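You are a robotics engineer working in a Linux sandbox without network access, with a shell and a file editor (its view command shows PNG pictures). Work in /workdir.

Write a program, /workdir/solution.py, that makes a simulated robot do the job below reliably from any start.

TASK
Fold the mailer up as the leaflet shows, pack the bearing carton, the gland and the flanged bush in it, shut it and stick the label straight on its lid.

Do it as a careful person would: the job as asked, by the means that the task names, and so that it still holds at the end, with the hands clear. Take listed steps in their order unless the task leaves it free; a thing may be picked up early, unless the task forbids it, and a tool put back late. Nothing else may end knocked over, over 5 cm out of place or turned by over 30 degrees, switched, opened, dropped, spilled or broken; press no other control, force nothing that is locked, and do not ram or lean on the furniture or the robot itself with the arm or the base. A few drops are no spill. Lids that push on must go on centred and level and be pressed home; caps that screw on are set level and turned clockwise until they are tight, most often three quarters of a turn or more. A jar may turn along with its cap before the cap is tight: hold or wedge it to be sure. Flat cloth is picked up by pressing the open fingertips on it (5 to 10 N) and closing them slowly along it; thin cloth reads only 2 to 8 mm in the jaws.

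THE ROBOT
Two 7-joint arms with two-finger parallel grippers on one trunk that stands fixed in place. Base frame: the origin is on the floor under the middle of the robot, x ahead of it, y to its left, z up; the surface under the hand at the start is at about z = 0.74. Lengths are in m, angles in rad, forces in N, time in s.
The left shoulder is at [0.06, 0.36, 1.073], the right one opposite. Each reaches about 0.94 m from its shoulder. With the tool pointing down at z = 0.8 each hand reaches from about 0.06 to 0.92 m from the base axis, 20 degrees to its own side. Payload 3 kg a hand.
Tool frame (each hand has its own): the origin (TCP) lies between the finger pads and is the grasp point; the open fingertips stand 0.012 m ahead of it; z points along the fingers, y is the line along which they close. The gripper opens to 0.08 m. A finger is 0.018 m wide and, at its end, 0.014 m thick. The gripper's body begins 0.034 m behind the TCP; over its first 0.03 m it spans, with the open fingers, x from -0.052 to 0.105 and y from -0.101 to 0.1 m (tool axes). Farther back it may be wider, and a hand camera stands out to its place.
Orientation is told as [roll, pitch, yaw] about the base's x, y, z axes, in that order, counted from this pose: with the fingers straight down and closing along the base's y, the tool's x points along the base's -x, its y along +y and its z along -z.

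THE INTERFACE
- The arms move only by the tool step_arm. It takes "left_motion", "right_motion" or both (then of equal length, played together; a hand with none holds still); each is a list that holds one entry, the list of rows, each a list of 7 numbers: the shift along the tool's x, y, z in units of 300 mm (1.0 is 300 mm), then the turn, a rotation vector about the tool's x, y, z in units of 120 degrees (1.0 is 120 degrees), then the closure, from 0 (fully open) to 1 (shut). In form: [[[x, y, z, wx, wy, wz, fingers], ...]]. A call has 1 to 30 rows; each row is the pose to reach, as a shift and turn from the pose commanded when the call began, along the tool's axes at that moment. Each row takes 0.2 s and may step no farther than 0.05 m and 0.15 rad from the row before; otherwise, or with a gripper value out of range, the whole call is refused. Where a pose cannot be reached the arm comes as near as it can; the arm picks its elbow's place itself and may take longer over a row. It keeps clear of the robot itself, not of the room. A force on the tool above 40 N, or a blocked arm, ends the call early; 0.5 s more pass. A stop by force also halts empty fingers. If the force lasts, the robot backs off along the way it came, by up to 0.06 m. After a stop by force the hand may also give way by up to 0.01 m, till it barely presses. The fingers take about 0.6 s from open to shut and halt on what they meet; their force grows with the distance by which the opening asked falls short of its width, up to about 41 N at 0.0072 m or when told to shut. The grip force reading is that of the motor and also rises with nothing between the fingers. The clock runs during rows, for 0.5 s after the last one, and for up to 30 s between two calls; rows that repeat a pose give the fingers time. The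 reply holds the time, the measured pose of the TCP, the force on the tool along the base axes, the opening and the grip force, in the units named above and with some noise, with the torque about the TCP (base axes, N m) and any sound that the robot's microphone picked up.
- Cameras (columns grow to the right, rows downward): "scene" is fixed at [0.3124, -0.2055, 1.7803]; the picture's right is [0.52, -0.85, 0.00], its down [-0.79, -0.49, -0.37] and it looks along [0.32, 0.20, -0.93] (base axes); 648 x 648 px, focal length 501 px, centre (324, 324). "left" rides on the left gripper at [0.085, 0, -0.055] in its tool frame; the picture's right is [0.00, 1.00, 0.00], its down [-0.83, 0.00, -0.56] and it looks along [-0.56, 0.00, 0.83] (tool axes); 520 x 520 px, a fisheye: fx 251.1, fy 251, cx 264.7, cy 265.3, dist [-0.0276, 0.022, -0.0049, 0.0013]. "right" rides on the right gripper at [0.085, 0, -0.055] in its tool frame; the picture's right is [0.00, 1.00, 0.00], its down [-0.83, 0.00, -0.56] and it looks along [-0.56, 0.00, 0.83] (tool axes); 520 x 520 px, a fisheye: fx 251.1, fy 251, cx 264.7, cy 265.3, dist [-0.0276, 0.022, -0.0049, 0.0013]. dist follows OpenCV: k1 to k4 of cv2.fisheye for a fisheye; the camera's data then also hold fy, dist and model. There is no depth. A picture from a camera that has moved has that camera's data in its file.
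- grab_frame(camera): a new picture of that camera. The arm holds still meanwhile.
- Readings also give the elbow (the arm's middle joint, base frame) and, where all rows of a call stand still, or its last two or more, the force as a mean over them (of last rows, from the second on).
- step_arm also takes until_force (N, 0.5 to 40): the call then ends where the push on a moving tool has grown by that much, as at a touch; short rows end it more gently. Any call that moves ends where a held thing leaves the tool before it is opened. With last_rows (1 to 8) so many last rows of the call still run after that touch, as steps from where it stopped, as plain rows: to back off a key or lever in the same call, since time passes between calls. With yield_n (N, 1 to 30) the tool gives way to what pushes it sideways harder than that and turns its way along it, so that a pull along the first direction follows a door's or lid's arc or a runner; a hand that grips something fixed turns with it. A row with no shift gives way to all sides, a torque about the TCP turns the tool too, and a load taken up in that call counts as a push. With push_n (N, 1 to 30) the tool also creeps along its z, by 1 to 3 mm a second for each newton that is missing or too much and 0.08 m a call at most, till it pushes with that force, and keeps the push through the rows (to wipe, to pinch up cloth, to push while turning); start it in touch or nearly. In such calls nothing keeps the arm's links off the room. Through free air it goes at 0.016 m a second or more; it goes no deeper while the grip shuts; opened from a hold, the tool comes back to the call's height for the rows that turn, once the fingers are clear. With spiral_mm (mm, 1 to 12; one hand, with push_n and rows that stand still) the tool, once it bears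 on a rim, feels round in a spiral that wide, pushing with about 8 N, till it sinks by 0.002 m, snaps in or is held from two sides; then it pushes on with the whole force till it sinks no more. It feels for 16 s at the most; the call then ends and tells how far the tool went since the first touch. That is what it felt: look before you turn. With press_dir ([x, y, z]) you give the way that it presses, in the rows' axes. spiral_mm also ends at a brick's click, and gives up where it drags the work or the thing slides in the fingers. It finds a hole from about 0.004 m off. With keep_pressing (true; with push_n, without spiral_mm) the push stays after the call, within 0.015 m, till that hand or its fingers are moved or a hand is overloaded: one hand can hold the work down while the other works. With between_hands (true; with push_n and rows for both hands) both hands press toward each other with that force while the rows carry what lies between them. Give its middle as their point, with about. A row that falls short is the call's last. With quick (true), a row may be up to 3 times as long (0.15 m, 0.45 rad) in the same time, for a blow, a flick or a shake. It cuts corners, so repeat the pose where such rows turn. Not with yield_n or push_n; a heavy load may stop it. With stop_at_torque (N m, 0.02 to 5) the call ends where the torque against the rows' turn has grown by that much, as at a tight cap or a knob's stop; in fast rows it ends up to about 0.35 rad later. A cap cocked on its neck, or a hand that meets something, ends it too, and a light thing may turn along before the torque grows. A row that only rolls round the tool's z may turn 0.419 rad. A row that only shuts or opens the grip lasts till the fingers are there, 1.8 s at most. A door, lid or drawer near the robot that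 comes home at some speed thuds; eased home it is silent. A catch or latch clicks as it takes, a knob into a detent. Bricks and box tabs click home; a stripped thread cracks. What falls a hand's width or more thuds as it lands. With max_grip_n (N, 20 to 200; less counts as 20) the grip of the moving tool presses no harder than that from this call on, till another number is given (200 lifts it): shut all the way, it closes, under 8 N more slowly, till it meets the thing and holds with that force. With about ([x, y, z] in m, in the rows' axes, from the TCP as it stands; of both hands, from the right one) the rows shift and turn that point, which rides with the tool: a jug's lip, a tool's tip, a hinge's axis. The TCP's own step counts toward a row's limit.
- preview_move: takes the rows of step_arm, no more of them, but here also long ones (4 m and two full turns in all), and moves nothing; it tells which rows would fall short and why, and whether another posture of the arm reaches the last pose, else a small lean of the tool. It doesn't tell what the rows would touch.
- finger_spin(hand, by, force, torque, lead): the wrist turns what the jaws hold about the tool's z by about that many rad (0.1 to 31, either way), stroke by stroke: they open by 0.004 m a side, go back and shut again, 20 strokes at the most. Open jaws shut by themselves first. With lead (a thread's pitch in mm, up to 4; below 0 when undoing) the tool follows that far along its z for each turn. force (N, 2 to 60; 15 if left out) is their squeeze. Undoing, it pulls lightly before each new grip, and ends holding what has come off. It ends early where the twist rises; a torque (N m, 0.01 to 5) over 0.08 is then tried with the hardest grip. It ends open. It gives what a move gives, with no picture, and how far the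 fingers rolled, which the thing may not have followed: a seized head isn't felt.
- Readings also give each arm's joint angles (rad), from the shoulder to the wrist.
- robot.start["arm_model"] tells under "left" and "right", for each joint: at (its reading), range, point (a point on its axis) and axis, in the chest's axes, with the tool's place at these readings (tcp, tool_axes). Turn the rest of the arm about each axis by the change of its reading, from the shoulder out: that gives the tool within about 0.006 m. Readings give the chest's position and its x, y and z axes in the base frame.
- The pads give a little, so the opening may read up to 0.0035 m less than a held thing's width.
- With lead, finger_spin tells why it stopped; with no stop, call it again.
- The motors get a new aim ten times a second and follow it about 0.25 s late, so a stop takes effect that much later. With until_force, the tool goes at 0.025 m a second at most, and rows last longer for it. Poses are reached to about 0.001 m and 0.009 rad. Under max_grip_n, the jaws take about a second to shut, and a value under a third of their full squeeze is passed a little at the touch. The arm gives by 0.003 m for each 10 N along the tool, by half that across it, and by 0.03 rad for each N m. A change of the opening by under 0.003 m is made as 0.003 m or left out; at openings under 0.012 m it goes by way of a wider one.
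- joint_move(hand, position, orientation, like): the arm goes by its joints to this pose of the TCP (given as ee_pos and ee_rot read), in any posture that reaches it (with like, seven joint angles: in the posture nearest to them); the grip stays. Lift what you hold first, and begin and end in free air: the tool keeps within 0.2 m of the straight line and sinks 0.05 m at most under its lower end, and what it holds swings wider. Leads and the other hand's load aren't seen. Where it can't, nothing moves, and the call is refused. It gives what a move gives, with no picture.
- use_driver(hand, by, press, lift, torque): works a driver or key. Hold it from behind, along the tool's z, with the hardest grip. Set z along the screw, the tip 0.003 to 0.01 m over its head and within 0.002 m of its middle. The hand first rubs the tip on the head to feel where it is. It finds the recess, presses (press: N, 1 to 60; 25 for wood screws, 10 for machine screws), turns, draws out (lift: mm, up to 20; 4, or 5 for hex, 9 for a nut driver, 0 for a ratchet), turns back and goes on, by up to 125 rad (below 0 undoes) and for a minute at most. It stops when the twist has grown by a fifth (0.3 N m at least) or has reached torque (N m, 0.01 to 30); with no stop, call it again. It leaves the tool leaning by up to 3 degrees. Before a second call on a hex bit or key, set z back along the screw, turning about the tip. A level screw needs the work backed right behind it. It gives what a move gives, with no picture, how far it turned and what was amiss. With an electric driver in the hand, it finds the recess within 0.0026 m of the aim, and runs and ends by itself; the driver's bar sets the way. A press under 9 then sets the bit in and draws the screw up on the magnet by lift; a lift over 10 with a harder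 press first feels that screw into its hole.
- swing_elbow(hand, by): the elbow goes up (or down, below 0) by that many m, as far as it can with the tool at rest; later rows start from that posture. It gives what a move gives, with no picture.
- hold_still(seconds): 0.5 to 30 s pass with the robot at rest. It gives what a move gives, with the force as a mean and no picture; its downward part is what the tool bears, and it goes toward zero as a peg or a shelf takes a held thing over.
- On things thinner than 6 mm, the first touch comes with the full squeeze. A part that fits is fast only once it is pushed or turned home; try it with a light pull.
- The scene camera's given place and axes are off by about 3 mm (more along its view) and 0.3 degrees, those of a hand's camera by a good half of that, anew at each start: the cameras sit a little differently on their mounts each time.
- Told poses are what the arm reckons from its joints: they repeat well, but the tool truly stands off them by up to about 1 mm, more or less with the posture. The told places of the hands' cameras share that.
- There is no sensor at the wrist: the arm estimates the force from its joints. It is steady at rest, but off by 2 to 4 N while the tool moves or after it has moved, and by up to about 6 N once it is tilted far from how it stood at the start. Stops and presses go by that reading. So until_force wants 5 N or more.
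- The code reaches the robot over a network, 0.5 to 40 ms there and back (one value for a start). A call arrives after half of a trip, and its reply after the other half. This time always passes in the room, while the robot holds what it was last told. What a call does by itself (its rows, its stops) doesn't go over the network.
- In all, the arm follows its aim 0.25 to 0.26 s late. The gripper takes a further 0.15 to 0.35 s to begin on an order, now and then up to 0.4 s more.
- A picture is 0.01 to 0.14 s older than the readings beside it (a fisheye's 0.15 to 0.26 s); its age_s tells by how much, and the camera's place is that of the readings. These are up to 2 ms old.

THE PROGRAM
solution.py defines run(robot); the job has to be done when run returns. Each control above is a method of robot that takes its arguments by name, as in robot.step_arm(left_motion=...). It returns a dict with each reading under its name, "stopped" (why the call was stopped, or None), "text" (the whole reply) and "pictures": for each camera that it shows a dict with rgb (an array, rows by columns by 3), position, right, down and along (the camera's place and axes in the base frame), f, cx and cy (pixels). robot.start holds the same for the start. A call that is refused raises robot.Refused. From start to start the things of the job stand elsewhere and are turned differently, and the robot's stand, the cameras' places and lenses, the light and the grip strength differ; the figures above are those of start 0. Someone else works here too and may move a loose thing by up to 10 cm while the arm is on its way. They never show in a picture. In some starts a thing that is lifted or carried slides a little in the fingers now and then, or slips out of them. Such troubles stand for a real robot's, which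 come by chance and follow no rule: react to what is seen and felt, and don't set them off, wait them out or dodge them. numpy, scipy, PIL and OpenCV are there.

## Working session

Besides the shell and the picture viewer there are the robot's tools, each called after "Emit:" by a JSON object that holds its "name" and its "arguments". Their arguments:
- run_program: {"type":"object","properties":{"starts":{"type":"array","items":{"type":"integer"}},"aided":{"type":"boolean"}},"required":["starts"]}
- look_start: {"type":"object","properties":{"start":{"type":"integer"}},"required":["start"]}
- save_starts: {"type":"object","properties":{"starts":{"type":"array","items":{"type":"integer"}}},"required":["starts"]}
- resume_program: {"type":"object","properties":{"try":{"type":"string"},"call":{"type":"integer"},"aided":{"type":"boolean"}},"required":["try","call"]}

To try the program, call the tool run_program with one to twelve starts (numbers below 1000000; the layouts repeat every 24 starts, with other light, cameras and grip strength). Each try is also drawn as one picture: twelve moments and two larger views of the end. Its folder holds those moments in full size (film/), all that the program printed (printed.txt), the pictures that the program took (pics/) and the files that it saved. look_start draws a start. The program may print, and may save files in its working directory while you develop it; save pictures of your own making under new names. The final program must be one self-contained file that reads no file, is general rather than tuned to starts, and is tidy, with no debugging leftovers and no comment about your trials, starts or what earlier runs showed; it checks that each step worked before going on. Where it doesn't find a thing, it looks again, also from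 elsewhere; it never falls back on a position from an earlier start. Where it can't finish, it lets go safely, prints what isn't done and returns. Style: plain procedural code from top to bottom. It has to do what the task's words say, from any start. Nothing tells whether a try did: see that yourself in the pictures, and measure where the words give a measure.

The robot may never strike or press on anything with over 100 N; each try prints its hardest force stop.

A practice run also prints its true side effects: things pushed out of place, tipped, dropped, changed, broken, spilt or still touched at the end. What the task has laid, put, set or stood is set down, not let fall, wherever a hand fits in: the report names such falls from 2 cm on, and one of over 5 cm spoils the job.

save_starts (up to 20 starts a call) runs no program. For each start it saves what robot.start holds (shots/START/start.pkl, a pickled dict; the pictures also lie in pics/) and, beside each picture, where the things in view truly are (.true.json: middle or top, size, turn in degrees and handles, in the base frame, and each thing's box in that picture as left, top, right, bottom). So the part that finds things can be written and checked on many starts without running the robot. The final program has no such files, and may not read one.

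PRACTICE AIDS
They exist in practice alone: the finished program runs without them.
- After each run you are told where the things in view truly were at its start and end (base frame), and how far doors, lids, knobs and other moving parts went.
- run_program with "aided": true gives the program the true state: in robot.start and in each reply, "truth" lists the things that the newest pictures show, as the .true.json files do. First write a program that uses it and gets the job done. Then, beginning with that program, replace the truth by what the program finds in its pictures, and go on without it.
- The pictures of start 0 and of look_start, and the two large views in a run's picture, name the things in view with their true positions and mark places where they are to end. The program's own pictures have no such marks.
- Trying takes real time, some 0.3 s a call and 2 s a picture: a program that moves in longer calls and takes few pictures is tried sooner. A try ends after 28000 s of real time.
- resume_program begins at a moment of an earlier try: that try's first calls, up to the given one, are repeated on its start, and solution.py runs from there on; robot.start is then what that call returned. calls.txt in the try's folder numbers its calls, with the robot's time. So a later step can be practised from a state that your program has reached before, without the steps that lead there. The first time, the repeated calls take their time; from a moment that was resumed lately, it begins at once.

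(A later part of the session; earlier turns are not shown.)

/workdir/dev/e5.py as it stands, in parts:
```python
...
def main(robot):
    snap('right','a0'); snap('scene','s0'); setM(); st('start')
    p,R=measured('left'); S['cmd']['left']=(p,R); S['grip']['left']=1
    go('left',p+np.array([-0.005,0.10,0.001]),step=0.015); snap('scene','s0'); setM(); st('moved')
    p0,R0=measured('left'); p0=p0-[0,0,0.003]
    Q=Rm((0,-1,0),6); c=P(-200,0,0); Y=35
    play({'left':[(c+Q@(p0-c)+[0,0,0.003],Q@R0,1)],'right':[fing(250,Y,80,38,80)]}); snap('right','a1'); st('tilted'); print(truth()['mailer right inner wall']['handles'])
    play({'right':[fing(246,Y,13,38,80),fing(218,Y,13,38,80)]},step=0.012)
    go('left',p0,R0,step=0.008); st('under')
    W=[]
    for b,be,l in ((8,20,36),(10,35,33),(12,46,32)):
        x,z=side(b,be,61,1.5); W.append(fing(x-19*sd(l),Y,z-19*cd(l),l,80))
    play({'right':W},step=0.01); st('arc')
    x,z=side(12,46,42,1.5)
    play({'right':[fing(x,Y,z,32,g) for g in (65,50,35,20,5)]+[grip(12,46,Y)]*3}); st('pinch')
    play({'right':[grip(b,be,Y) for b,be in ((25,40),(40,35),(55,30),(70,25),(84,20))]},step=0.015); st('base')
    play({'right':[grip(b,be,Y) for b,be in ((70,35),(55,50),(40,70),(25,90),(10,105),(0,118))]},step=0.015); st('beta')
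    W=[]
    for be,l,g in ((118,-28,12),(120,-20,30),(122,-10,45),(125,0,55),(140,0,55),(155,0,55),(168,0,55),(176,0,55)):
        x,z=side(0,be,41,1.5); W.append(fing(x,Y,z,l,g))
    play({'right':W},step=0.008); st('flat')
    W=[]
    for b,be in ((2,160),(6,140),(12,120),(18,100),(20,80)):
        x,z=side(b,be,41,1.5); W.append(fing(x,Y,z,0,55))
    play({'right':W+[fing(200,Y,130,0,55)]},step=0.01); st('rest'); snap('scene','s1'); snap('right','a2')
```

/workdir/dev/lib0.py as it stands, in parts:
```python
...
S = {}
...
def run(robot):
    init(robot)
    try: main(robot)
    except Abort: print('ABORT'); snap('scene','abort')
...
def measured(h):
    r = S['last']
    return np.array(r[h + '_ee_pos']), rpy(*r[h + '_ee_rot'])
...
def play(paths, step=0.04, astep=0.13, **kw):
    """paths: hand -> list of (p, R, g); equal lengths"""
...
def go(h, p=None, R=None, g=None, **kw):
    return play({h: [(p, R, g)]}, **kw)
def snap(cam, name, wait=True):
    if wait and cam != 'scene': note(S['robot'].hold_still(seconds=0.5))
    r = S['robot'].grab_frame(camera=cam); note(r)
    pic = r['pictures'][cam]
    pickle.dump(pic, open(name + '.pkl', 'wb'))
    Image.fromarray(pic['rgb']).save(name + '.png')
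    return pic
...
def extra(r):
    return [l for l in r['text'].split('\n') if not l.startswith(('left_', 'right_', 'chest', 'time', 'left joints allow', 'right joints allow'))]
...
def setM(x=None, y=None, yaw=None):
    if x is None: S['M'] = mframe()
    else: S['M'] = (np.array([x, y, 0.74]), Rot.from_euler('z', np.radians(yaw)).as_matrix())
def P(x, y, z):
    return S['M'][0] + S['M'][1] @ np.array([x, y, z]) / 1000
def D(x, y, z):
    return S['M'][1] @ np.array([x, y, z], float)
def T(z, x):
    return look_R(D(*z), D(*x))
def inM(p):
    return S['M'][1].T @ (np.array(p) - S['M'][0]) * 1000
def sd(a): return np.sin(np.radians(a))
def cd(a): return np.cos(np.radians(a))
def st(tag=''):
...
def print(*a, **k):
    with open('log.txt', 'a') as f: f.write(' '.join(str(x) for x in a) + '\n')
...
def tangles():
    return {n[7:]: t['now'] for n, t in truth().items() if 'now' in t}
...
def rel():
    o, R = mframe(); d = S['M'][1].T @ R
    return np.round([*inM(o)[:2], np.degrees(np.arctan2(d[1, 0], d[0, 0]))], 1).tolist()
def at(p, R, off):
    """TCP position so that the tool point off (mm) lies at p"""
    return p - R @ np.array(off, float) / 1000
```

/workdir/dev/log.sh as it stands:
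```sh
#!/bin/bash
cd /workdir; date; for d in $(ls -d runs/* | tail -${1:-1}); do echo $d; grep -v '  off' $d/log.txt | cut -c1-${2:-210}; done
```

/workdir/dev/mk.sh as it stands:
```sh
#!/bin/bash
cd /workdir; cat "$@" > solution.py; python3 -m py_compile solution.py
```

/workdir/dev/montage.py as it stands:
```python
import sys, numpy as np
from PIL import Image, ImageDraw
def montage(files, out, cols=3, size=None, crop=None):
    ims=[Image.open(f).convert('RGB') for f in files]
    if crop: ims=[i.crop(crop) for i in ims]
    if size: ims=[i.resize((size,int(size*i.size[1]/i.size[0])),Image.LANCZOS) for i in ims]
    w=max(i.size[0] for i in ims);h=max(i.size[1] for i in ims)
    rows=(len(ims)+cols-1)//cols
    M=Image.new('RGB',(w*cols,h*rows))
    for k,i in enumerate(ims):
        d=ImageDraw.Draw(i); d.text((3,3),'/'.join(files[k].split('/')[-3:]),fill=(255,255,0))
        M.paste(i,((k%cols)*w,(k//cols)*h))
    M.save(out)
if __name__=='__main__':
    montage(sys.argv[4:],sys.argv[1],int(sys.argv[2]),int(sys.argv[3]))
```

```bash
cd /workdir && dev/log.sh 1 260
```

```text
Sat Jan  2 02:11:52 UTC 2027
runs/025_start4
start | L [-53.7, -58.0, 40.9] F[1.3, -2.7, 6.9] g2.7 | R [200.7, -56.4, 149.9] F[0.4, 1.7, -1.4] g0.0 | M[0.0, 0.0, 0.0] z2 t0 | fw=91 lfe=-1 rfe=94 
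moved | L [-54.1, -58.3, 40.5] F[2.3, 1.2, 3.8] g2.7 | R [300.7, -52.1, 149.8] F[-0.3, 2.7, -0.6] g0.0 | M[0.0, 0.0, -0.0] z2 t0 | fw=90 lfe=-1 rfe=94 
tilted | L [-59.7, -58.0, 53.1] F[0.1, -1.9, -1.2] g2.7 | R [225.7, 35.3, 112.9] F[1.9, 0.1, -0.4] g80.0 | M[-3.3, 0.9, 0.3] z18 t6 | fw=89 lfe=-1 liw=1 low=2 lwt=1 rfe=94 
[[0.471, -0.209, 0.78]]
STOPPED stopped in row 3 (right hand): the force on the tool passed its limit at 59 N (the readings are from after the stop); the commanded pose is now the measured one
under | L [-53.3, -57.8, 40.6] F[-1.3, -3.7, 11.7] g2.7 | R [225.2, 35.6, 99.0] F[2.1, 0.5, -2.5] g80.0 | M[0.7, 0.3, 0.1] z2 t0 | fw=90 lfe=-1 liw=1 low=1 lwt=1 rfe=94 
STOPPED stopped in row 3 (right hand): the force on the tool passed its limit at 40 N (the readings are from after the stop); the commanded pose is now the measured one
arc | L [-53.4, -57.8, 40.8] F[-0.9, -1.4, 3.2] g2.7 | R [220.5, 36.2, 95.5] F[1.5, 1.1, -1.2] g80.0 | M[0.7, 0.2, 0.0] z2 t0 | fw=90 lfe=-1 liw=1 low=1 lwt=1 rfe=94 
pinch | L [-53.1, -57.6, 40.7] F[0.1, -3.3, 1.1] g2.7 | R [194.8, 34.6, 63.7] F[-1.0, 0.8, 1.1] g0.0 | M[0.8, 0.7, -0.1] z2 t0 | fw=90 lfe=-1 liw=1 low=1 lwt=1 rfe=94 
base | L [-53.3, -57.6, 40.7] F[-1.8, -0.9, -0.1] g2.7 | R [91.9, 33.3, 124.8] F[0.1, 2.4, -0.8] g0.0 | M[0.7, 0.5, -0.1] z2 t0 | fw=90 lfe=-1 liw=1 low=1 lwt=1 rfe=94 
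beta | L [-53.0, -57.6, 40.8] F[-0.5, -2.1, -0.8] g2.7 | R [141.6, 34.0, 54.2] F[0.2, 3.0, 0.0] g0.0 | M[0.9, 0.8, -0.1] z2 t0 | fw=90 lfe=-1 low=1 lwt=1 rfe=94 
flat | L [-53.2, -57.6, 40.8] F[0.3, -0.9, 0.3] g2.7 | R [94.1, 33.8, 24.7] F[0.6, 2.3, 0.2] g55.0 | M[0.7, 0.7, -0.1] z2 t0 | fw=90 lfe=-1 low=1 lwt=1 rfe=94 
rest | L [-53.2, -57.6, 40.8] F[-0.9, -1.1, 1.8] g2.7 | R [171.9, 34.1, 141.7] F[-1.6, 3.1, -1.7] g55.0 | M[0.8, 0.5, -0.1] z2 t0 | fw=90 lfe=-1 liw=1 low=1 lwt=1 rfe=94 
```

View /workdir/runs/025_start4/film.png

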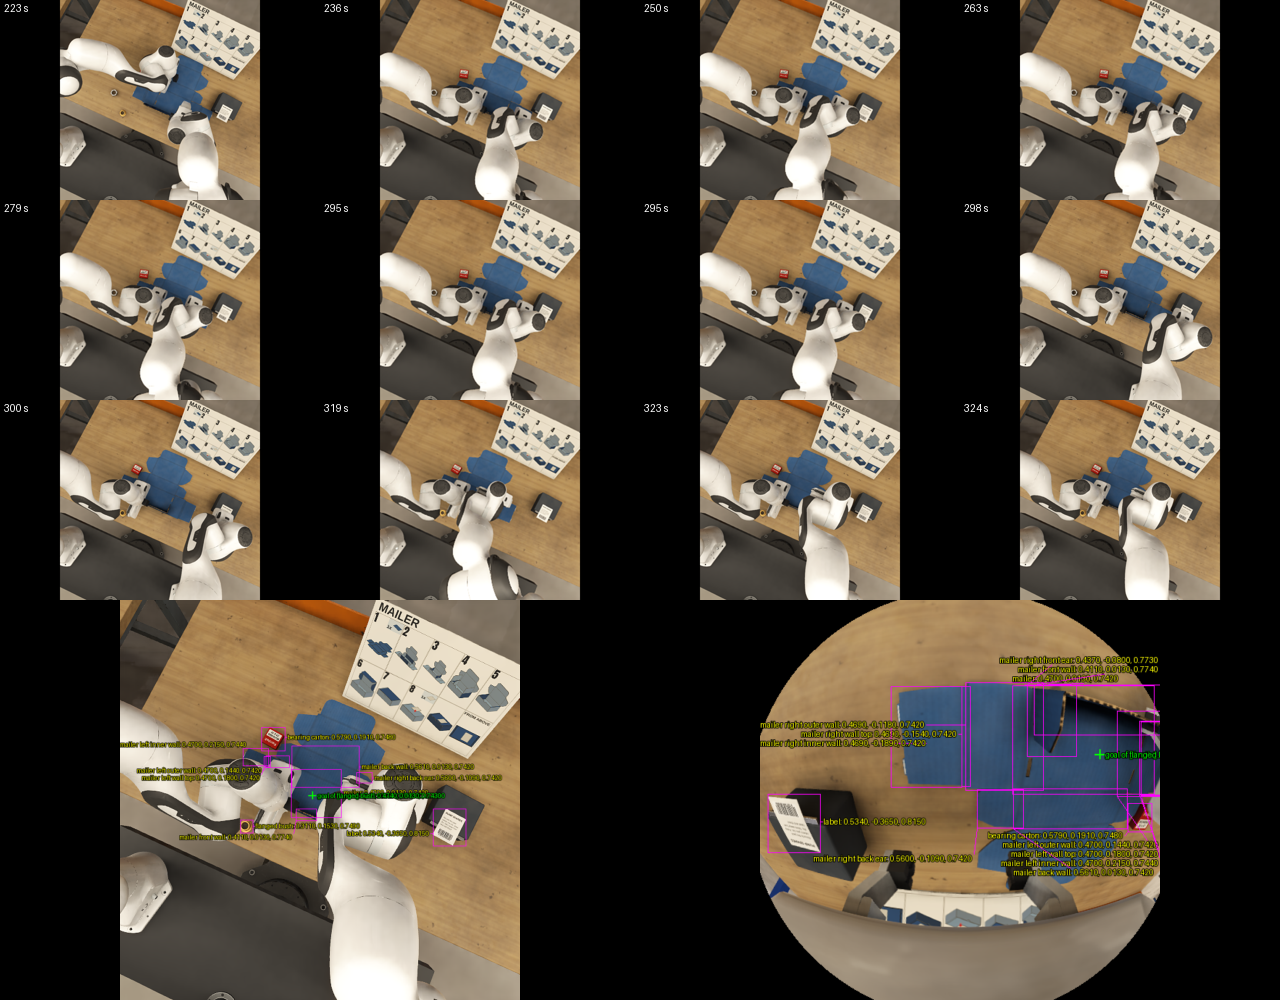

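```bash
cd /workdir && sed -i 's/np.array(\[-0.005,0.10,0.001\])/np.array([0.0,0.19,0.001])/' dev/e5.py && dev/mk.sh dev/lib0.py dev/e5.py; python3 - <<'E'
import os
for g in ('osmesa','egl'):
    import subprocess,sys
    r=subprocess.run([sys.executable,'-c','''
import mujoco,time
m=mujoco.MjModel.from_xml_string("<mujoco><worldbody><light pos='0 0 2'/><geom type='box' size='.1 .1 .1'/></worldbody></mujoco>");d=mujoco.MjData(m);mujoco.mj_forward(m,d)
r=mujoco.Renderer(m,300,400);t=time.time();r.update_scene(d);print(r.render().mean(),time.time()-t)'''],env={**os.environ,'MUJOCO_GL':g},capture_output=True,text=True); print(g,r.stdout,r.stderr[-200:])
E
which gcc cc g++; python3 -c "import numba" ; cat shots/4/pics/*scene.true.json | python3 -c "
import json,sys
for t in json.load(sys.stdin): print({k:v for k,v in t.items() if k not in ('box',)})" | cut -c1-260 | head -30
```

```text
osmesa  line 4, in <module>
    _error_checker = _ErrorChecker( _p, _p.GL.glGetError )
                                        ^^^^^^^^^^^^^^^^
AttributeError: 'NoneType' object has no attribute 'glGetError'

egl  ine 87, in <module>
    raw_eglQueryString = _p.PLATFORM.EGL.eglQueryString
                         ^^^^^^^^^^^^^^^^^^^^^^^^^^^^^^
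AttributeError: 'NoneType' object has no attribute 'eglQueryString'
which: no gcc in (/usr/local/sbin:/usr/local/bin:/usr/sbin:/usr/bin:/sbin:/bin)
which: no cc in (/usr/local/sbin:/usr/local/bin:/usr/sbin:/usr/bin:/sbin:/bin)
which: no g++ in (/usr/local/sbin:/usr/local/bin:/usr/sbin:/usr/bin:/sbin:/bin)
Traceback (most recent call last):
  File "<string>", line 1, in <module>
    import numba
ModuleNotFoundError: No module named 'numba'
Traceback (most recent call last):
  File "<string>", line 3, in <module>
    for t in json.load(sys.stdin): print({k:v for k,v in t.items() if k not in ('box',)})
                                                         ^^^^^^^
AttributeError: 'str' object has no attribute 'items'
```

Emit:
{"name": "resume_program", "arguments": {"try": "023_start4", "call": 120, "aided": true}}

```text
start 4: the program ran to its end; ended at 328 s after 19 calls; force stops 0; side effects: sp box front is still touched; picture: runs/026_start4/film.png
truly, at the start (base frame, m): mailer middle [0.451, -0.084, 0.741], turned -91.0 degrees; bearing carton middle [0.571, 0.138, 0.748], turned 106.0 degrees; mailer inside top [0.455, -0.084, 0.743], turned -91.0 degrees; gland middle [0.397, 0.25, 0.748], turned 152.0 degrees; flanged bush middle [0.311, 0.153, 0.749], turned 173.0 degrees; label middle [0.534, -0.365, 0.815], turned -95.0 degrees; mailer right inner wall middle [0.447, -0.286, 0.741], turned to 0.0 degrees (shut 90.0, open 0.0); mailer right wall top middle [0.447, -0.25, 0.741], turned to 0.0 degrees (shut 90.0, open 0.0); label feeder middle [0.576, -0.369, 0.777], turned -95.0 degrees; mailer right outer wall middle [0.448, -0.215, 0.741], turned to -0.0 degrees (shut 90.0, open 0.0); mailer right back ear middle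 [0.539, -0.207, 0.741], turned to 0.0 degrees (shut 90.0, open 0.0); mailer left lid wing middle [0.636, 0.023, 0.741], turned to 0.0 degrees (shut 90.0, open 0.0); mailer left back ear middle [0.544, 0.036, 0.741], turned to 0.0 degrees (shut 90.0, open 0.0); mailer left inner wall middle [0.456, 0.118, 0.741], turned to 0.0 degrees (shut 90.0, open 0.0); mailer right front ear middle [0.358, -0.203, 0.741], turned to -0.0 degrees (shut 90.0, open 0.0); mailer left wall top middle [0.455, 0.083, 0.741], turned to 0.0 degrees (shut 90.0, open 0.0)
truly, at the end (base frame, m): mailer middle [0.475, 0.104, 0.742], turned -89.0 degrees; bearing carton middle [0.578, 0.281, 0.748], turned 90.0 degrees; mailer inside top [0.479, 0.105, 0.743], turned -89.0 degrees; gland middle [0.392, 0.253, 0.748], turned 159.0 degrees; flanged bush middle [0.311, 0.153, 0.749], turned 173.0 degrees; label middle [0.534, -0.365, 0.815], turned -95.0 degrees; mailer front wall middle [0.416, 0.104, 0.774], turned to 90.3 degrees (shut 90.0, open 0.0); mailer left front ear middle [0.415, 0.225, 0.773], turned to -0.2 degrees (shut 90.0, open 0.0); mailer right inner wall middle [0.477, -0.056, 0.795], turned to 81.7 degrees (shut 90.0, open 0.0); mailer left outer wall middle [0.474, 0.235, 0.742], turned to 0.5 degrees (shut 90.0, open 0.0); mailer left wall top middle [0.473, 0.271, 0.742], turned to 1.2 degrees (shut 90.0, open 0.0); mailer right outer wall middle [0.477, -0.025, 0.751], turned to 17.8 degrees (shut 90.0, open 0.0); mailer right front ear middle [0.444, 0.011, 0.773], turned to 93.7 degrees (shut 90.0, open 0.0); mailer right back ear middle [0.567, -0.016, 0.742], turned to 0.1 degrees (shut 90.0, open 0.0); mailer left inner wall middle [0.473, 0.307, 0.744], turned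 to 1.2 degrees (shut 90.0, open 0.0); mailer back wall middle [0.567, 0.105, 0.742], turned to -0.0 degrees (shut 90.0, open 0.0)
truly, parts that move: mailer right inner wall turns from 90 (shut) to 0 (open) degrees: 0 at the start, -0.1 to 154.5 on the way, 81.7 at the end; mailer right wall top turns from 90 (shut) to 0 (open) degrees: 0 at the start, 0 to 15.2 on the way, 2.1 at the end; mailer right outer wall turns from 90 (shut) to 0 (open) degrees: -0 at the start, -0 to 83.3 on the way, 17.8 at the end; mailer right back ear turns from 90 (shut) to 0 (open) degrees: 0 at the start, 0 to 0.1 on the way, 0.1 at the end; mailer left lid wing turns from 90 (shut) to 0 (open) degrees: 0 at the start, 0 to 0 on the way, 0 at the end; mailer left back ear turns from 90 (shut) to 0 (open) degrees: 0 at the start, 0 to 0.5 on the way, 0.5 at the end; mailer left inner wall turns from 90 (shut) to 0 (open) degrees: 0 at the start, 0 to 1.2 on the way, 1.2 at the end; mailer right front ear turns from 90 (shut) to 0 (open) degrees: -0 at the start, -0 to 93.7 on the way, 93.7 at the end
```

```bash
cd /workdir && dev/log.sh 1 260
```

```text
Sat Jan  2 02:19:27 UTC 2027
runs/026_start4
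start | L [-53.7, -58.0, 40.9] F[1.3, -2.7, 6.9] g2.7 | R [200.7, -56.4, 149.9] F[0.4, 1.7, -1.4] g0.0 | M[0.0, 0.0, 0.0] z2 t0 | fw=91 lfe=-1 rfe=94 
moved | L [-54.3, -58.4, 40.5] F[2.6, 0.1, 5.1] g2.7 | R [389.8, -57.1, 149.8] F[-0.2, 2.1, -1.7] g0.0 | M[0.0, 0.0, 0.0] z2 t0 | fw=90 lfe=-1 rfe=94 
tilted | L [-59.9, -58.8, 53.0] F[-1.1, -1.0, 1.8] g2.7 | R [225.7, 35.7, 113.2] F[1.4, 0.3, -1.6] g80.0 | M[-3.2, -0.2, 0.2] z18 t6 | fw=89 liw=1 low=2 lwt=2 rfe=94 
[[0.475, -0.12, 0.781]]
under | L [-55.2, -58.1, 40.7] F[-2.2, -4.0, 23.0] g2.7 | R [194.0, 35.2, 46.6] F[2.2, -1.1, 0.5] g80.0 | M[-1.8, 0.2, 0.5] z2 t0 | fw=91 liw=1 low=1 lwt=1 rfe=94 riw=3 row=8 rwt=4 
arc | L [-55.1, -58.1, 40.7] F[-2.9, -4.3, 23.0] g2.7 | R [163.0, 35.7, 84.9] F[2.2, 1.8, -4.0] g80.0 | M[-1.8, 0.2, 0.5] z2 t0 | fw=91 liw=1 low=1 lwt=1 rfe=94 riw=8 row=26 rwt=8 
pinch | L [-54.6, -57.9, 40.8] F[-3.2, -5.7, 24.3] g2.7 | R [192.6, 34.3, 61.9] F[-3.5, 0.5, 0.6] g7.0 | M[-1.2, 0.3, 0.3] z2 t0 | fw=91 liw=1 low=1 lwt=1 rfe=94 riw=10 row=24 rwt=9 
base | L [-54.6, -57.1, 41.0] F[1.4, -2.3, 20.2] g2.7 | R [91.9, 35.3, 123.8] F[0.2, 2.2, -4.1] g2.7 | M[-1.6, 1.6, 0.9] z4 t2 | bw=-1 fw=92 low=1 lwt=1 rfe=94 riw=10 row=83 rwt=10 
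beta | L [-54.5, -57.5, 40.6] F[-0.3, -2.6, 20.2] g2.7 | R [145.1, 36.9, 54.4] F[4.1, 7.2, 4.4] g2.7 | M[-1.1, 1.2, 0.7] z3 t2 | fw=92 low=1 lwt=1 rfe=94 riw=101 row=6 rwt=12 
flat | L [-54.9, -57.5, 40.6] F[-0.6, -2.1, 19.2] g2.7 | R [95.4, 35.6, 25.2] F[3.7, 1.8, 1.6] g55.8 | M[-1.5, 1.4, 0.6] z1 t0 | fw=90 lwt=1 rfe=94 riw=154 rwt=15 
rest | L [-54.9, -57.5, 40.6] F[-0.1, -1.6, 18.7] g2.7 | R [172.3, 35.3, 141.5] F[-0.7, 0.1, -0.6] g55.5 | M[-1.5, 1.3, 0.6] z2 t0 | fw=90 liw=1 lwt=1 rfe=94 riw=82 row=18 rwt=2 
```

```bash
cd /workdir && tail -22 runs/026_start4/calls.txt | cut -c1-150
cat > dev/e6.py <<'E'
def fing(X,Y,z,lean,gap):
    R=T([-sd(lean),0,-cd(lean)],[0,-1,0]); s=np.sign((R.T@D(1,0,0))[1])
    return at(P(X,Y,z),R,[0,s*gap/2,12]),R,1-gap/80
def inner(X,Y,z,lean,gap,back):
    R=T([-sd(lean),0,-cd(lean)],[0,-1,0]); s=np.sign((R.T@D(1,0,0))[1])
    return at(P(X,Y,z),R,[0,-s*(gap/2+back),12]),R,1-gap/80
def side(b,t,i,r,off=0):
    a=b+t+i
    return (98.3+65*cd(b)+6.7*cd(b+t)+r*cd(a)+off*sd(a), 1.5+65*sd(b)+6.7*sd(b+t)+r*sd(a)-off*cd(a))
def tq(): print('     T',np.round(S['M'][1].T@S['last']['right_wrist_torque'],2))
def main(robot):
    snap('right','a0'); snap('scene','s0'); setM(); S['grip']['left']=1; Y=15
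    p,R=measured('left'); go('left',p+[0,0,0.004],R,1); snap('scene','s0'); setM(); st('start')
    for b in (15,25,40,55,70,84):
        W=[]
        for bb in (b-7,b):
            l=float(np.clip(90-bb-18,-8,38)); x,z=side(bb,8,8,61,1.5); W.append(fing(x-19*sd(l),Y,z-19*cd(l),l,80))
        play({'right':W},step=0.01); st('b%d'%b)
        if b==40: snap('right','a1')
    W=[]
    for bb in (70,55,40):
        l=float(np.clip(90-bb-8,-8,30)); x,z=side(bb,2,2,61,1.5); W.append(fing(x-19*sd(l),Y,z-19*cd(l),l,80))
    play({'right':W+[fing(235,Y,160,20,80)]},step=0.015); st('rest')
    play({'right':[inner(215,Y,140,20,40,14),inner(215,Y,80,20,40,14)]})
    W=[]
    for b in (45,55,65,75,85,90):
        x,z=side(b,4,4,61,1.5); W.append(inner(x,Y,z-20,15,40,14))
    play({'right':W},step=0.012); st('up')
    for a in (110,130,150,170,185,200,215,230,245,260,270):
        be=a-90; t=min(be*0.85,90); l=15 if a<=185 else 15*(270-a)/85
        x,z=side(90,t,be-t,40,1.5); g=50 if a<180 else (100.3-x)/cd(l)
        play({'right':[inner(x,Y,z,l,g,14 if a<180-l else 0)]},step=0.008); st('a%d g%.0f'%(a,g))
        if a==170: snap('right','a2')
    p,R=S['cmd']['right']
    play({'right':[(p,R,1)]*4},max_grip_n=20); st('squeeze'); snap('scene','s1')
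    play({'right':[(p,R,0.5)]*4+[(p+[0,0,0.08],R,0.5)]}); st('open'); snap('right','a3')
    play({'left':[(None,None,0.5)]*4}); st('free'); snap('left','a4')
E
dev/mk.sh dev/lib0.py dev/e6.py
```

```text
118 295.0 s step_arm
119 295.0 s grab_frame
120 296.7 s step_arm
121 297.7 s hold_still
122 297.7 s grab_frame
123 297.9 s grab_frame
124 301.2 s step_arm
125 301.2 s grab_frame
126 304.6 s step_arm
127 305.6 s hold_still
128 305.6 s grab_frame
129 308.1 s step_arm
130 309.2 s step_arm
131 311.2 s step_arm
132 313.3 s step_arm
133 315.8 s step_arm
134 318.5 s step_arm
135 322.1 s step_arm
136 326.2 s step_arm
137 326.3 s grab_frame
138 327.5 s hold_still
139 327.5 s grab_frame
```

Emit:
{"name": "resume_program", "arguments": {"try": "026_start4", "call": 130, "aided": true}}

```text
start 4: the program ran to its end; ended at 351 s after 37 calls; force stops 0; side effects: none; picture: runs/027_start4/film.png
truly, at the start (base frame, m): mailer middle [0.451, -0.084, 0.741], turned -91.0 degrees; bearing carton middle [0.571, 0.138, 0.748], turned 106.0 degrees; mailer inside top [0.455, -0.084, 0.743], turned -91.0 degrees; gland middle [0.397, 0.25, 0.748], turned 152.0 degrees; flanged bush middle [0.311, 0.153, 0.749], turned 173.0 degrees; label middle [0.534, -0.365, 0.815], turned -95.0 degrees; mailer right inner wall middle [0.447, -0.286, 0.741], turned to 0.0 degrees (shut 90.0, open 0.0); mailer right wall top middle [0.447, -0.25, 0.741], turned to 0.0 degrees (shut 90.0, open 0.0); label feeder middle [0.576, -0.369, 0.777], turned -95.0 degrees; mailer right outer wall middle [0.448, -0.215, 0.741], turned to -0.0 degrees (shut 90.0, open 0.0); mailer right back ear middle [0.539, -0.207, 0.741], turned to 0.0 degrees (shut 90.0, open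 0.0); mailer left lid wing middle [0.636, 0.023, 0.741], turned to 0.0 degrees (shut 90.0, open 0.0); mailer left back ear middle [0.544, 0.036, 0.741], turned to 0.0 degrees (shut 90.0, open 0.0); mailer left inner wall middle [0.456, 0.118, 0.741], turned to 0.0 degrees (shut 90.0, open 0.0); mailer right front ear middle [0.358, -0.203, 0.741], turned to -0.0 degrees (shut 90.0, open 0.0); mailer left wall top middle [0.455, 0.083, 0.741], turned to 0.0 degrees (shut 90.0, open 0.0)
truly, at the end (base frame, m): mailer middle [0.474, 0.105, 0.742], turned -90.0 degrees; bearing carton middle [0.578, 0.283, 0.748], turned 90.0 degrees; mailer inside top [0.478, 0.105, 0.743], turned -90.0 degrees; gland middle [0.391, 0.253, 0.748], turned 160.0 degrees; flanged bush middle [0.311, 0.153, 0.749], turned 173.0 degrees; label middle [0.534, -0.365, 0.815], turned -95.0 degrees; mailer right inner wall middle [0.475, -0.006, 0.817], turned to 37.8 degrees (shut 90.0, open 0.0); mailer front wall middle [0.408, 0.104, 0.773], turned to 76.8 degrees (shut 90.0, open 0.0); mailer left front ear middle [0.408, 0.225, 0.772], turned to 1.1 degrees (shut 90.0, open 0.0); mailer right wall top middle [0.475, -0.034, 0.795], turned to 56.9 degrees (shut 90.0, open 0.0); mailer right outer wall middle [0.475, -0.014, 0.767], turned to 50.9 degrees (shut 90.0, open 0.0); mailer right front ear middle [0.434, 0.009, 0.778], turned to 89.1 degrees (shut 90.0, open 0.0); mailer left outer wall middle [0.474, 0.236, 0.742], turned to 0.6 degrees (shut 90.0, open 0.0); mailer left wall top middle [0.474, 0.271, 0.742], turned to 1.2 degrees (shut 90.0, open 0.0); mailer right back ear middle [0.565, -0.016, 0.742], turned to 0.1 degrees (shut 90.0, open 0.0); mailer left inner wall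 middle [0.473, 0.307, 0.744], turned to 1.2 degrees (shut 90.0, open 0.0)
truly, parts that move: mailer right inner wall turns from 90 (shut) to 0 (open) degrees: 0 at the start, -0.1 to 70.2 on the way, 37.8 at the end; mailer right wall top turns from 90 (shut) to 0 (open) degrees: 0 at the start, 0 to 98.9 on the way, 56.9 at the end; mailer right outer wall turns from 90 (shut) to 0 (open) degrees: -0 at the start, -0 to 90.5 on the way, 50.9 at the end; mailer right back ear turns from 90 (shut) to 0 (open) degrees: 0 at the start, 0 to 0.1 on the way, 0.1 at the end; mailer left lid wing turns from 90 (shut) to 0 (open) degrees: 0 at the start, 0 to 0 on the way, 0 at the end; mailer left back ear turns from 90 (shut) to 0 (open) degrees: 0 at the start, 0 to 1.3 on the way, 1.3 at the end; mailer left inner wall turns from 90 (shut) to 0 (open) degrees: 0 at the start, 0 to 1.2 on the way, 1.2 at the end; mailer right front ear turns from 90 (shut) to 0 (open) degrees: -0 at the start, -0 to 93.7 on the way, 89.1 at the end
```

```bash
cd /workdir && dev/log.sh 1 300 | sed 's/L \[[^]]*\] //; s/liw=. //; s/low=. //; s/lwt=. //'
```

```text
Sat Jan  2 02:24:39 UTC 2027
runs/027_start4
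start | F[-3.4, -3.2, 10.5] g2.7 | R [195.9, 33.4, 46.8] F[2.0, -0.9, 0.8] g80.0 | M[0.0, 0.0, 0.0] z2 t0 | fw=91 rfe=94 riw=3 row=8 rwt=4 
b15 | F[-2.0, -1.2, 9.3] g2.7 | R [184.5, 15.4, 70.1] F[2.3, 2.8, -2.1] g80.0 | M[0.5, 0.0, -0.1] z2 t0 | fw=90 rfe=94 riw=7 row=16 rwt=8 
b25 | F[-4.7, -2.3, 13.0] g2.7 | R [174.0, 15.5, 89.9] F[3.2, 1.5, -3.4] g80.0 | M[0.4, 0.0, -0.1] z2 t0 | fw=90 rfe=94 riw=7 row=25 rwt=8 
b40 | F[-0.4, 0.3, 6.3] g2.7 | R [150.6, 15.2, 112.5] F[2.4, 2.2, -1.5] g80.0 | M[0.2, 0.3, 0.1] z2 t0 | fw=90 rfe=94 riw=7 row=40 rwt=8 
b55 | F[-2.8, -1.2, 8.1] g2.7 | R [119.2, 15.9, 123.1] F[2.8, 3.1, -3.4] g80.0 | M[0.1, 0.6, 0.2] z2 t0 | fw=90 rfe=94 riw=7 row=56 rwt=7 
b70 | F[-1.4, -0.3, 5.2] g2.7 | R [87.7, 15.8, 123.9] F[2.5, 0.9, -2.2] g80.0 | M[0.1, 0.4, 0.2] z2 t0 | fw=90 rfe=94 riw=6 row=71 rwt=7 
b84 | F[-4.3, -4.2, 7.6] g2.7 | R [57.4, 15.7, 120.0] F[2.3, 2.1, -1.4] g80.0 | M[-0.0, 0.7, 0.2] z2 t0 | fw=90 rfe=94 riw=6 row=86 rwt=6 
rest | F[-1.2, 0.0, 7.0] g2.7 | R [201.4, 15.2, 184.2] F[2.1, 1.2, -1.2] g80.0 | M[0.5, 0.3, -0.1] z2 t0 | fw=90 lbe=1 rfe=94 riw=1 rwt=1 
up | F[-3.0, -3.4, 8.3] g2.7 | R [126.2, 15.2, 116.2] F[2.6, 2.7, -0.1] g40.0 | M[-1.1, 0.6, 0.4] z2 t0 | fw=90 rfe=94 riw=5 row=90 rwt=6 
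a110 g50 | F[-3.5, -3.6, 7.8] g2.7 | R [124.9, 15.2, 111.8] F[4.0, 3.7, 0.2] g49.5 | M[-1.1, 0.4, 0.4] z2 t0 | fw=90 rfe=94 riw=9 row=90 rwt=10 
a130 g50 | F[-3.1, -3.2, 7.5] g2.7 | R [111.0, 15.4, 105.0] F[5.1, 0.9, 1.8] g49.5 | M[-1.1, 0.6, 0.4] z2 t0 | fw=90 rfe=94 riw=13 row=90 rwt=26 
a150 g50 | F[-3.2, -3.4, 8.2] g2.7 | R [100.4, 15.5, 93.3] F[2.7, 1.2, 3.6] g49.8 | M[-1.1, 0.6, 0.4] z1 t0 | fw=90 rfe=94 riw=12 row=90 rwt=47 
a170 g50 | F[-2.9, -3.3, 7.7] g2.7 | R [79.7, 15.4, 82.4] F[2.1, -0.8, 2.9] g50.0 | M[-1.2, 0.8, 0.5] z1 t0 | fw=90 rfe=94 riw=11 row=90 rwt=69 
a185 g50 | F[-2.6, -3.0, 7.6] g2.7 | R [79.4, 15.5, 70.3] F[-0.7, 2.8, 2.9] g50.0 | M[-1.2, 0.9, 0.6] z1 t0 | fw=90 rfe=94 riw=11 row=90 rwt=84 
a200 g48 | F[-3.3, -3.6, 7.9] g2.7 | R [79.5, 15.1, 60.9] F[-0.6, 1.0, 0.2] g47.0 | M[-1.0, 0.8, 0.4] z1 t0 | fw=90 rfe=93 riw=11 row=90 rwt=98 
a215 g43 | F[-2.9, -3.0, 7.8] g2.7 | R [81.0, 15.8, 53.4] F[0.4, 2.1, 3.8] g43.2 | M[-0.7, 0.7, 0.4] z1 t0 | fw=90 rfe=93 riw=24 row=90 rwt=99 
a230 g36 | F[-1.5, -2.2, 6.6] g2.7 | R [83.4, 15.9, 46.8] F[-0.1, 2.1, 3.0] g36.2 | M[-0.3, 0.7, 0.2] z1 t0 | fw=90 rfe=93 riw=39 row=90 rwt=99 
a245 g27 | F[-1.6, -2.8, 7.8] g2.7 | R [87.2, 15.6, 41.7] F[-1.7, 3.1, 1.0] g27.5 | M[-0.3, 0.3, 0.1] z1 t0 | fw=90 rfe=93 riw=54 row=90 rwt=99 
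a260 g17 | F[0.1, -2.4, 6.7] g2.7 | R [90.5, 15.6, 40.8] F[-5.5, 0.7, 4.8] g21.3 | M[0.4, 0.1, -0.1] z1 t0 | fw=90 rfe=90 riw=64 row=89 rwt=98 
a270 g10 | F[1.5, -1.6, 7.7] g2.7 | R [91.9, 15.3, 41.3] F[-5.2, -1.3, 5.4] g20.3 | M[1.4, 0.2, -0.1] z1 t0 | fw=90 rfe=90 riw=69 row=89 rwt=94 
squeeze | F[1.5, -1.8, 7.8] g2.7 | R [92.0, 15.3, 41.5] F[-6.1, 0.5, 6.4] g20.3 | M[1.3, 0.2, -0.1] z1 t0 | fw=90 rfe=90 riw=70 row=89 rwt=93 
open | F[-1.2, -0.6, 6.1] g2.7 | R [94.7, 15.4, 117.8] F[-1.2, 2.5, -0.7] g39.8 | M[0.6, 0.0, -0.1] z2 t0 | fw=90 rfe=89 riw=38 row=51 rwt=57 
free | F[-3.1, -1.7, 1.2] g39.8 | R [94.9, 15.7, 117.7] F[0.2, 2.4, -0.9] g39.8 | M[0.2, 0.3, -0.2] z2 t0 | fw=77 lfe=1 rfe=89 riw=38 row=51 rwt=57 
```

```bash
cd /workdir && python3 - <<'E'
import json,glob
f=glob.glob('shots/4/pics/*scene.true.json')[0]; d=json.load(open(f))
print(type(d), list(d)[:5] if isinstance(d,dict) else '')
L=d if isinstance(d,list) else [v for v in d.values() if isinstance(v,list)][0]
for t in L:
    if any(k in t['name'] for k in ('right','tuck','feeder')) or t['name'] in('mailer','mailer lid','mailer inside','label'): print({k:v for k,v in t.items() if k not in ('box',)})
E
python3 dev/montage.py dev/m.png 3 520 runs/027_start4/a2.png runs/027_start4/a3.png runs/027_start4/a4.png
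```

```text
<class 'dict'> ['time_s', 'things']
{'name': 'mailer', 'centre': [0.451, -0.084, 0.741], 'size': [0.196, 0.118, 0.003], 'yaw': -91.0, 'tilt': 0, 'foot_top_z': [0.74, 0.743]}
{'name': 'mailer inside', 'top': [0.455, -0.084, 0.743], 'size': [0.152, 0.091], 'yaw': -91.0}
{'name': 'label', 'centre': [0.534, -0.365, 0.815], 'size': [0.06, 0.08, 0.0], 'yaw': -95.0, 'tilt': 0, 'foot_top_z': [0.815, 0.816]}
{'name': 'mailer right inner wall', 'centre': [0.447, -0.286, 0.741], 'handles': [[0.446, -0.31, 0.741]], 'moves': 'turns', 'axis': [-1.0, 0.02, 0.0], 'pivot': [0.447, -0.254, 0.741], 'now': 0.0, 'shut_open': [90.0, 0.0]}
{'name': 'mailer right wall top', 'centre': [0.447, -0.25, 0.741], 'moves': 'turns', 'axis': [-1.0, 0.02, 0.0], 'pivot': [0.448, -0.247, 0.741], 'now': 0.0, 'shut_open': [90.0, 0.0]}
{'name': 'label feeder', 'centre': [0.576, -0.369, 0.777], 'size': [0.12, 0.118, 0.075], 'yaw': -95.0, 'tilt': 0, 'foot_top_z': [0.74, 0.815]}
{'name': 'mailer right outer wall', 'centre': [0.448, -0.215, 0.741], 'moves': 'turns', 'axis': [-1.0, 0.02, 0.0], 'pivot': [0.449, -0.182, 0.741], 'now': -0.0, 'shut_open': [90.0, 0.0]}
{'name': 'mailer right back ear', 'centre': [0.539, -0.207, 0.741], 'handles': [[0.534, -0.227, 0.741]], 'moves': 'turns', 'axis': [-1.0, 0.02, 0.0], 'pivot': [0.541, -0.181, 0.741], 'now': 0.0, 'shut_open': [90.0, 0.0]}
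{'name': 'mailer right front ear', 'centre': [0.358, -0.203, 0.741], 'handles': [[0.362, -0.224, 0.741]], 'moves': 'turns', 'axis': [-1.0, 0.02, 0.0], 'pivot': [0.357, -0.176, 0.741], 'now': -0.0, 'shut_open': [90.0, 0.0]}
```

View /workdir/dev/m.png

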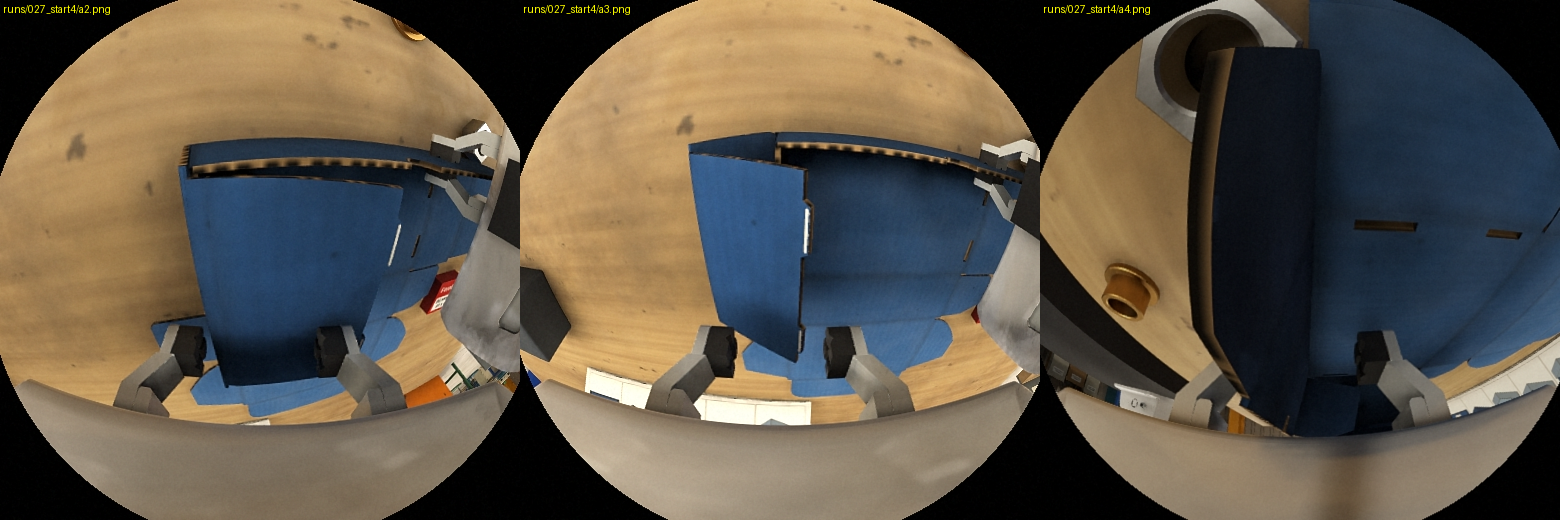

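```bash
cd /workdir && python3 - <<'E'
s=open('dev/e6.py').read()
head=s[:s.index('def main')]
open('dev/h1.py','w').write(head+'''
def grip(b,t,i,Y,r=41):
    x,z=side(b,t,i,r); return fing(x,Y,z,90-b-t-i,0)
def sr(tag):
    r=S['last']; A=tangles()
    print(tag,'R',np.round(inM(r['right_ee_pos']),1),'F',np.round(S['M'][1].T@r['right_wrist_force'],1),'g%.1f'%(r['right_finger_gap']*1000),'M',rel(),[A.get(k) for k in ('right outer wall','right wall top','right inner wall','front wall','right front ear')],[l[:90] for l in extra(r) if l != 'taken' and 'by as much as was asked' not in l])
def finish(Y):
    for a in (245,260,270):
        be=a-90; t=be-95; l=15*(270-a)/85
        x,z=side(90,t,be-t,40,1.5); g=(100.3-x)/cd(l)
        play({'right':[inner(x,Y,z,l,g,0)]},step=0.008); sr('a%d g%.0f'%(a,g))
    p,R=S['cmd']['right']
    play({'right':[(p,R,1)]*4},max_grip_n=20); sr('squeeze')
    for d in (3,6,9):
        r=go('right',p-[0,0,d/1000]); sr('down%d'%d)
        if r['stopped']: break
    p,R=S['cmd']['right']
    play({'right':[(p+[0,0,0.005],R,0.5)]*4+[(p+[0,0,0.08],R,0.5)]}); sr('open'); snap('right','a3')
''')
open('dev/e7.py','w').write('''
def main(robot):
    snap('right','a0'); snap('scene','s0'); setM(); S['grip']['left']=1; Y=15
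    p,R=measured('left'); go('left',p+[0,0,0.004],R,1); snap('scene','s0'); setM()
    W=[]
    for bb in (12,20,28,36):
        x,z=side(bb,8,8,61,1.5); W.append(fing(x-19*sd(38),Y,z-19*cd(38),38,80))
    x,z=side(36,8,8,42,1.5)
    play({'right':W+[fing(x,Y,z,38,g) for g in (65,50,35,20,5)]+[grip(36,8,8,Y)]*3},step=0.01); sr('pinch')
    play({'right':[grip(b,8,i,Y) for b,i in ((34,25),(30,45),(25,65),(22,85))]},step=0.012); sr('beta'); snap('right','a1')
    play({'right':[grip(b,4,i,Y) for b,i in ((35,72),(50,62),(65,54),(84,42))]},step=0.012); sr('base')
    x,z=side(50,2,42,41)
    play({'right':[grip(65,2,42,Y),grip(50,2,42,Y)]+[fing(x+d,Y,z,-4,2*d) for d in (5,12,20,20)]+[fing(x+20,Y,z+60,0,40)]},step=0.015); sr('rest')
    play({'right':[inner(175,Y,150,15,40,14),inner(175,Y,90,15,40,14)]})
    W=[]
    for b,i in ((47,44),(55,58),(65,66),(75,70),(85,70)):
        x,z=side(b,8,i,45,1.5); W.append(inner(x,Y,z,15,55,14))
    play({'right':W},step=0.012); sr('up')
    for a in (185,200,215,230):
        be=a-90; t=max(12,be-90); l=15 if a<=185 else 15*(270-a)/85
        x,z=side(90,t,be-t,40,1.5); g=(100.3-x)/cd(l)
        play({'right':[inner(x,Y,z,l,g,0)]},step=0.008); sr('a%d g%.0f'%(a,g))
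    finish(Y)
    play({'left':[(None,None,0.5)]*4}); sr('free')
''')
E
dev/mk.sh dev/lib0.py dev/h1.py dev/e7.py
```

```text
(no output)
```

Emit:
{"name": "resume_program", "arguments": {"try": "026_start4", "call": 130, "aided": true}}

```text
start 4: the program ran to its end; ended at 323 s after 11 calls; force stops 0; side effects: sp box front is still touched; sp box right inner is still touched; picture: runs/028_start4/film.png
truly, at the start (base frame, m): mailer middle [0.451, -0.084, 0.741], turned -91.0 degrees; bearing carton middle [0.571, 0.138, 0.748], turned 106.0 degrees; mailer inside top [0.455, -0.084, 0.743], turned -91.0 degrees; gland middle [0.397, 0.25, 0.748], turned 152.0 degrees; flanged bush middle [0.311, 0.153, 0.749], turned 173.0 degrees; label middle [0.534, -0.365, 0.815], turned -95.0 degrees; mailer right inner wall middle [0.447, -0.286, 0.741], turned to 0.0 degrees (shut 90.0, open 0.0); mailer right wall top middle [0.447, -0.25, 0.741], turned to 0.0 degrees (shut 90.0, open 0.0); label feeder middle [0.576, -0.369, 0.777], turned -95.0 degrees; mailer right outer wall middle [0.448, -0.215, 0.741], turned to -0.0 degrees (shut 90.0, open 0.0); mailer right back ear middle [0.539, -0.207, 0.741], turned to 0.0 degrees (shut 90.0, open 0.0); mailer left lid wing middle [0.636, 0.023, 0.741], turned to 0.0 degrees (shut 90.0, open 0.0); mailer left back ear middle [0.544, 0.036, 0.741], turned to 0.0 degrees (shut 90.0, open 0.0); mailer left inner wall middle [0.456, 0.118, 0.741], turned to 0.0 degrees (shut 90.0, open 0.0); mailer right front ear middle [0.358, -0.203, 0.741], turned to -0.0 degrees (shut 90.0, open 0.0); mailer left wall top middle [0.455, 0.083, 0.741], turned to 0.0 degrees (shut 90.0, open 0.0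)
truly, at the end (base frame, m): mailer middle [0.476, 0.109, 0.742], turned -88.0 degrees; mailer inside top [0.48, 0.109, 0.744], turned -88.0 degrees; gland middle [0.391, 0.253, 0.748], turned 160.0 degrees; flanged bush middle [0.311, 0.153, 0.749], turned 173.0 degrees; label middle [0.534, -0.365, 0.815], turned -95.0 degrees; mailer right inner wall middle [0.479, 0.006, 0.837], turned to 48.9 degrees (shut 90.0, open 0.0); mailer front wall middle [0.418, 0.108, 0.774], turned to 91.1 degrees (shut 90.0, open 0.0); mailer right wall top middle [0.479, -0.012, 0.808], turned to 6.4 degrees (shut 90.0, open 0.0); mailer left front ear middle [0.414, 0.229, 0.772], turned to 0.0 degrees (shut 90.0, open 0.0); mailer right outer wall middle [0.479, 0.0, 0.774], turned to 69.8 degrees (shut 90.0, open 0.0); mailer right front ear middle [0.447, 0.016, 0.774], turned to 93.7 degrees (shut 90.0, open 0.0); mailer left outer wall middle [0.472, 0.24, 0.742], turned to 0.7 degrees (shut 90.0, open 0.0); mailer left wall top middle [0.471, 0.276, 0.742], turned to 1.3 degrees (shut 90.0, open 0.0); mailer right back ear middle [0.57, -0.009, 0.743], turned to 0.1 degrees (shut 90.0, open 0.0); mailer left inner wall middle [0.47, 0.311, 0.743], turned to 1.2 degrees (shut 90.0, open 0.0); mailer back wall middle [0.568, 0.112, 0.742], turned to -0.1 degrees (shut 90.0, open 0.0)
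truly, parts that move: mailer right inner wall turns from 90 (shut) to 0 (open) degrees: 0 at the start, 0 to 78.3 on the way, 48.9 at the end; mailer right wall top turns from 90 (shut) to 0 (open) degrees: 0 at the start, 0 to 14.8 on the way, 6.4 at the end; mailer right outer wall turns from 90 (shut) to 0 (open) degrees: -0 at the start, -0 to 69.8 on the way, 69.8 at the end; mailer right back ear turns from 90 (shut) to 0 (open) degrees: 0 at the start, 0 to 0.1 on the way, 0.1 at the end; mailer left lid wing turns from 90 (shut) to 0 (open) degrees: 0 at the start, 0 to 0 on the way, 0 at the end; mailer left back ear turns from 90 (shut) to 0 (open) degrees: 0 at the start, 0 to 0 on the way, 0 at the end; mailer left inner wall turns from 90 (shut) to 0 (open) degrees: 0 at the start, 0 to 1.2 on the way, 1.2 at the end; mailer right front ear turns from 90 (shut) to 0 (open) degrees: -0 at the start, -0 to 93.7 on the way, 93.7 at the end
```

```bash
cd /workdir && dev/log.sh 1 300
```

```text
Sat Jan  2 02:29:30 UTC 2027
runs/028_start4
pinch R [188.   15.5  85.8] F [-0.  -0.7 -0.3] g2.7 M [0.0, 0.7, 0.1] [36.8, 7.6, 7.5, 90.5, 93.7] []
beta R [141.8  15.5  77.9] F [2.7 2.9 2. ] g2.7 M [-0.1, 0.8, 0.1] [22.3, 14.8, 77.6, 90.3, 93.7] []
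SHORT ['right hand out of reach, approached as far as the arm can: row 9 (row 9: the arm would meet the other arm; short by 0.009 m and 0.035 rad)']
ABORT
```

```bash
cd /workdir && cat > dev/e7.py <<'E'
def main(robot):
    snap('right','a0'); snap('scene','s0'); setM(); S['grip']['left']=1; Y=15
    p,R=measured('left'); go('left',p+[0,0,0.004],R,1); snap('scene','s0'); setM()
    W=[]
    for bb in (12,20,28,36):
        x,z=side(bb,8,8,61,1.5); W.append(fing(x-19*sd(38),Y,z-19*cd(38),38,80))
    x,z=side(36,8,8,42,1.5)
    play({'right':W+[fing(x,Y,z,38,g) for g in (65,50,35,20,5)]+[grip(36,8,8,Y)]*3},step=0.01); sr('pinch')
    play({'right':[grip(b,12,i,Y) for b,i in ((34,25),(30,45),(25,65),(20,85))]},step=0.012); sr('beta'); snap('right','a1')
    x,z=side(20,3,45,41)
    play({'right':[grip(20,6,60,Y),grip(20,3,45,Y)]+[fing(x+d,Y,z,22,2*d) for d in (5,12,20,20)]+[fing(x+40,Y,z+60,20,40)]},step=0.015); sr('rest')
    play({'right':[inner(215,Y,120,15,40,14),inner(205,Y,62,15,40,14)]})
    for L in (((20,50),(25,65),(35,70),(45,72)),((55,72),(65,72),(75,72),(85,72))):
        W=[]
        for b,i in L:
            x,z=side(b,10,i,45,1.5); W.append(inner(x,Y,z,15,55,14))
        play({'right':W},step=0.012); sr('up')
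    for a in (185,200,215,230):
        be=a-90; t=max(12,be-90); l=15 if a<=185 else 15*(270-a)/85
        x,z=side(90,t,be-t,40,1.5); g=(100.3-x)/cd(l)
        play({'right':[inner(x,Y,z,l,g,0)]},step=0.008); sr('a%d g%.0f'%(a,g))
    finish(Y)
    play({'left':[(None,None,0.5)]*4}); sr('free')
E
dev/mk.sh dev/lib0.py dev/h1.py dev/e7.py
```

```text
(no output)
```

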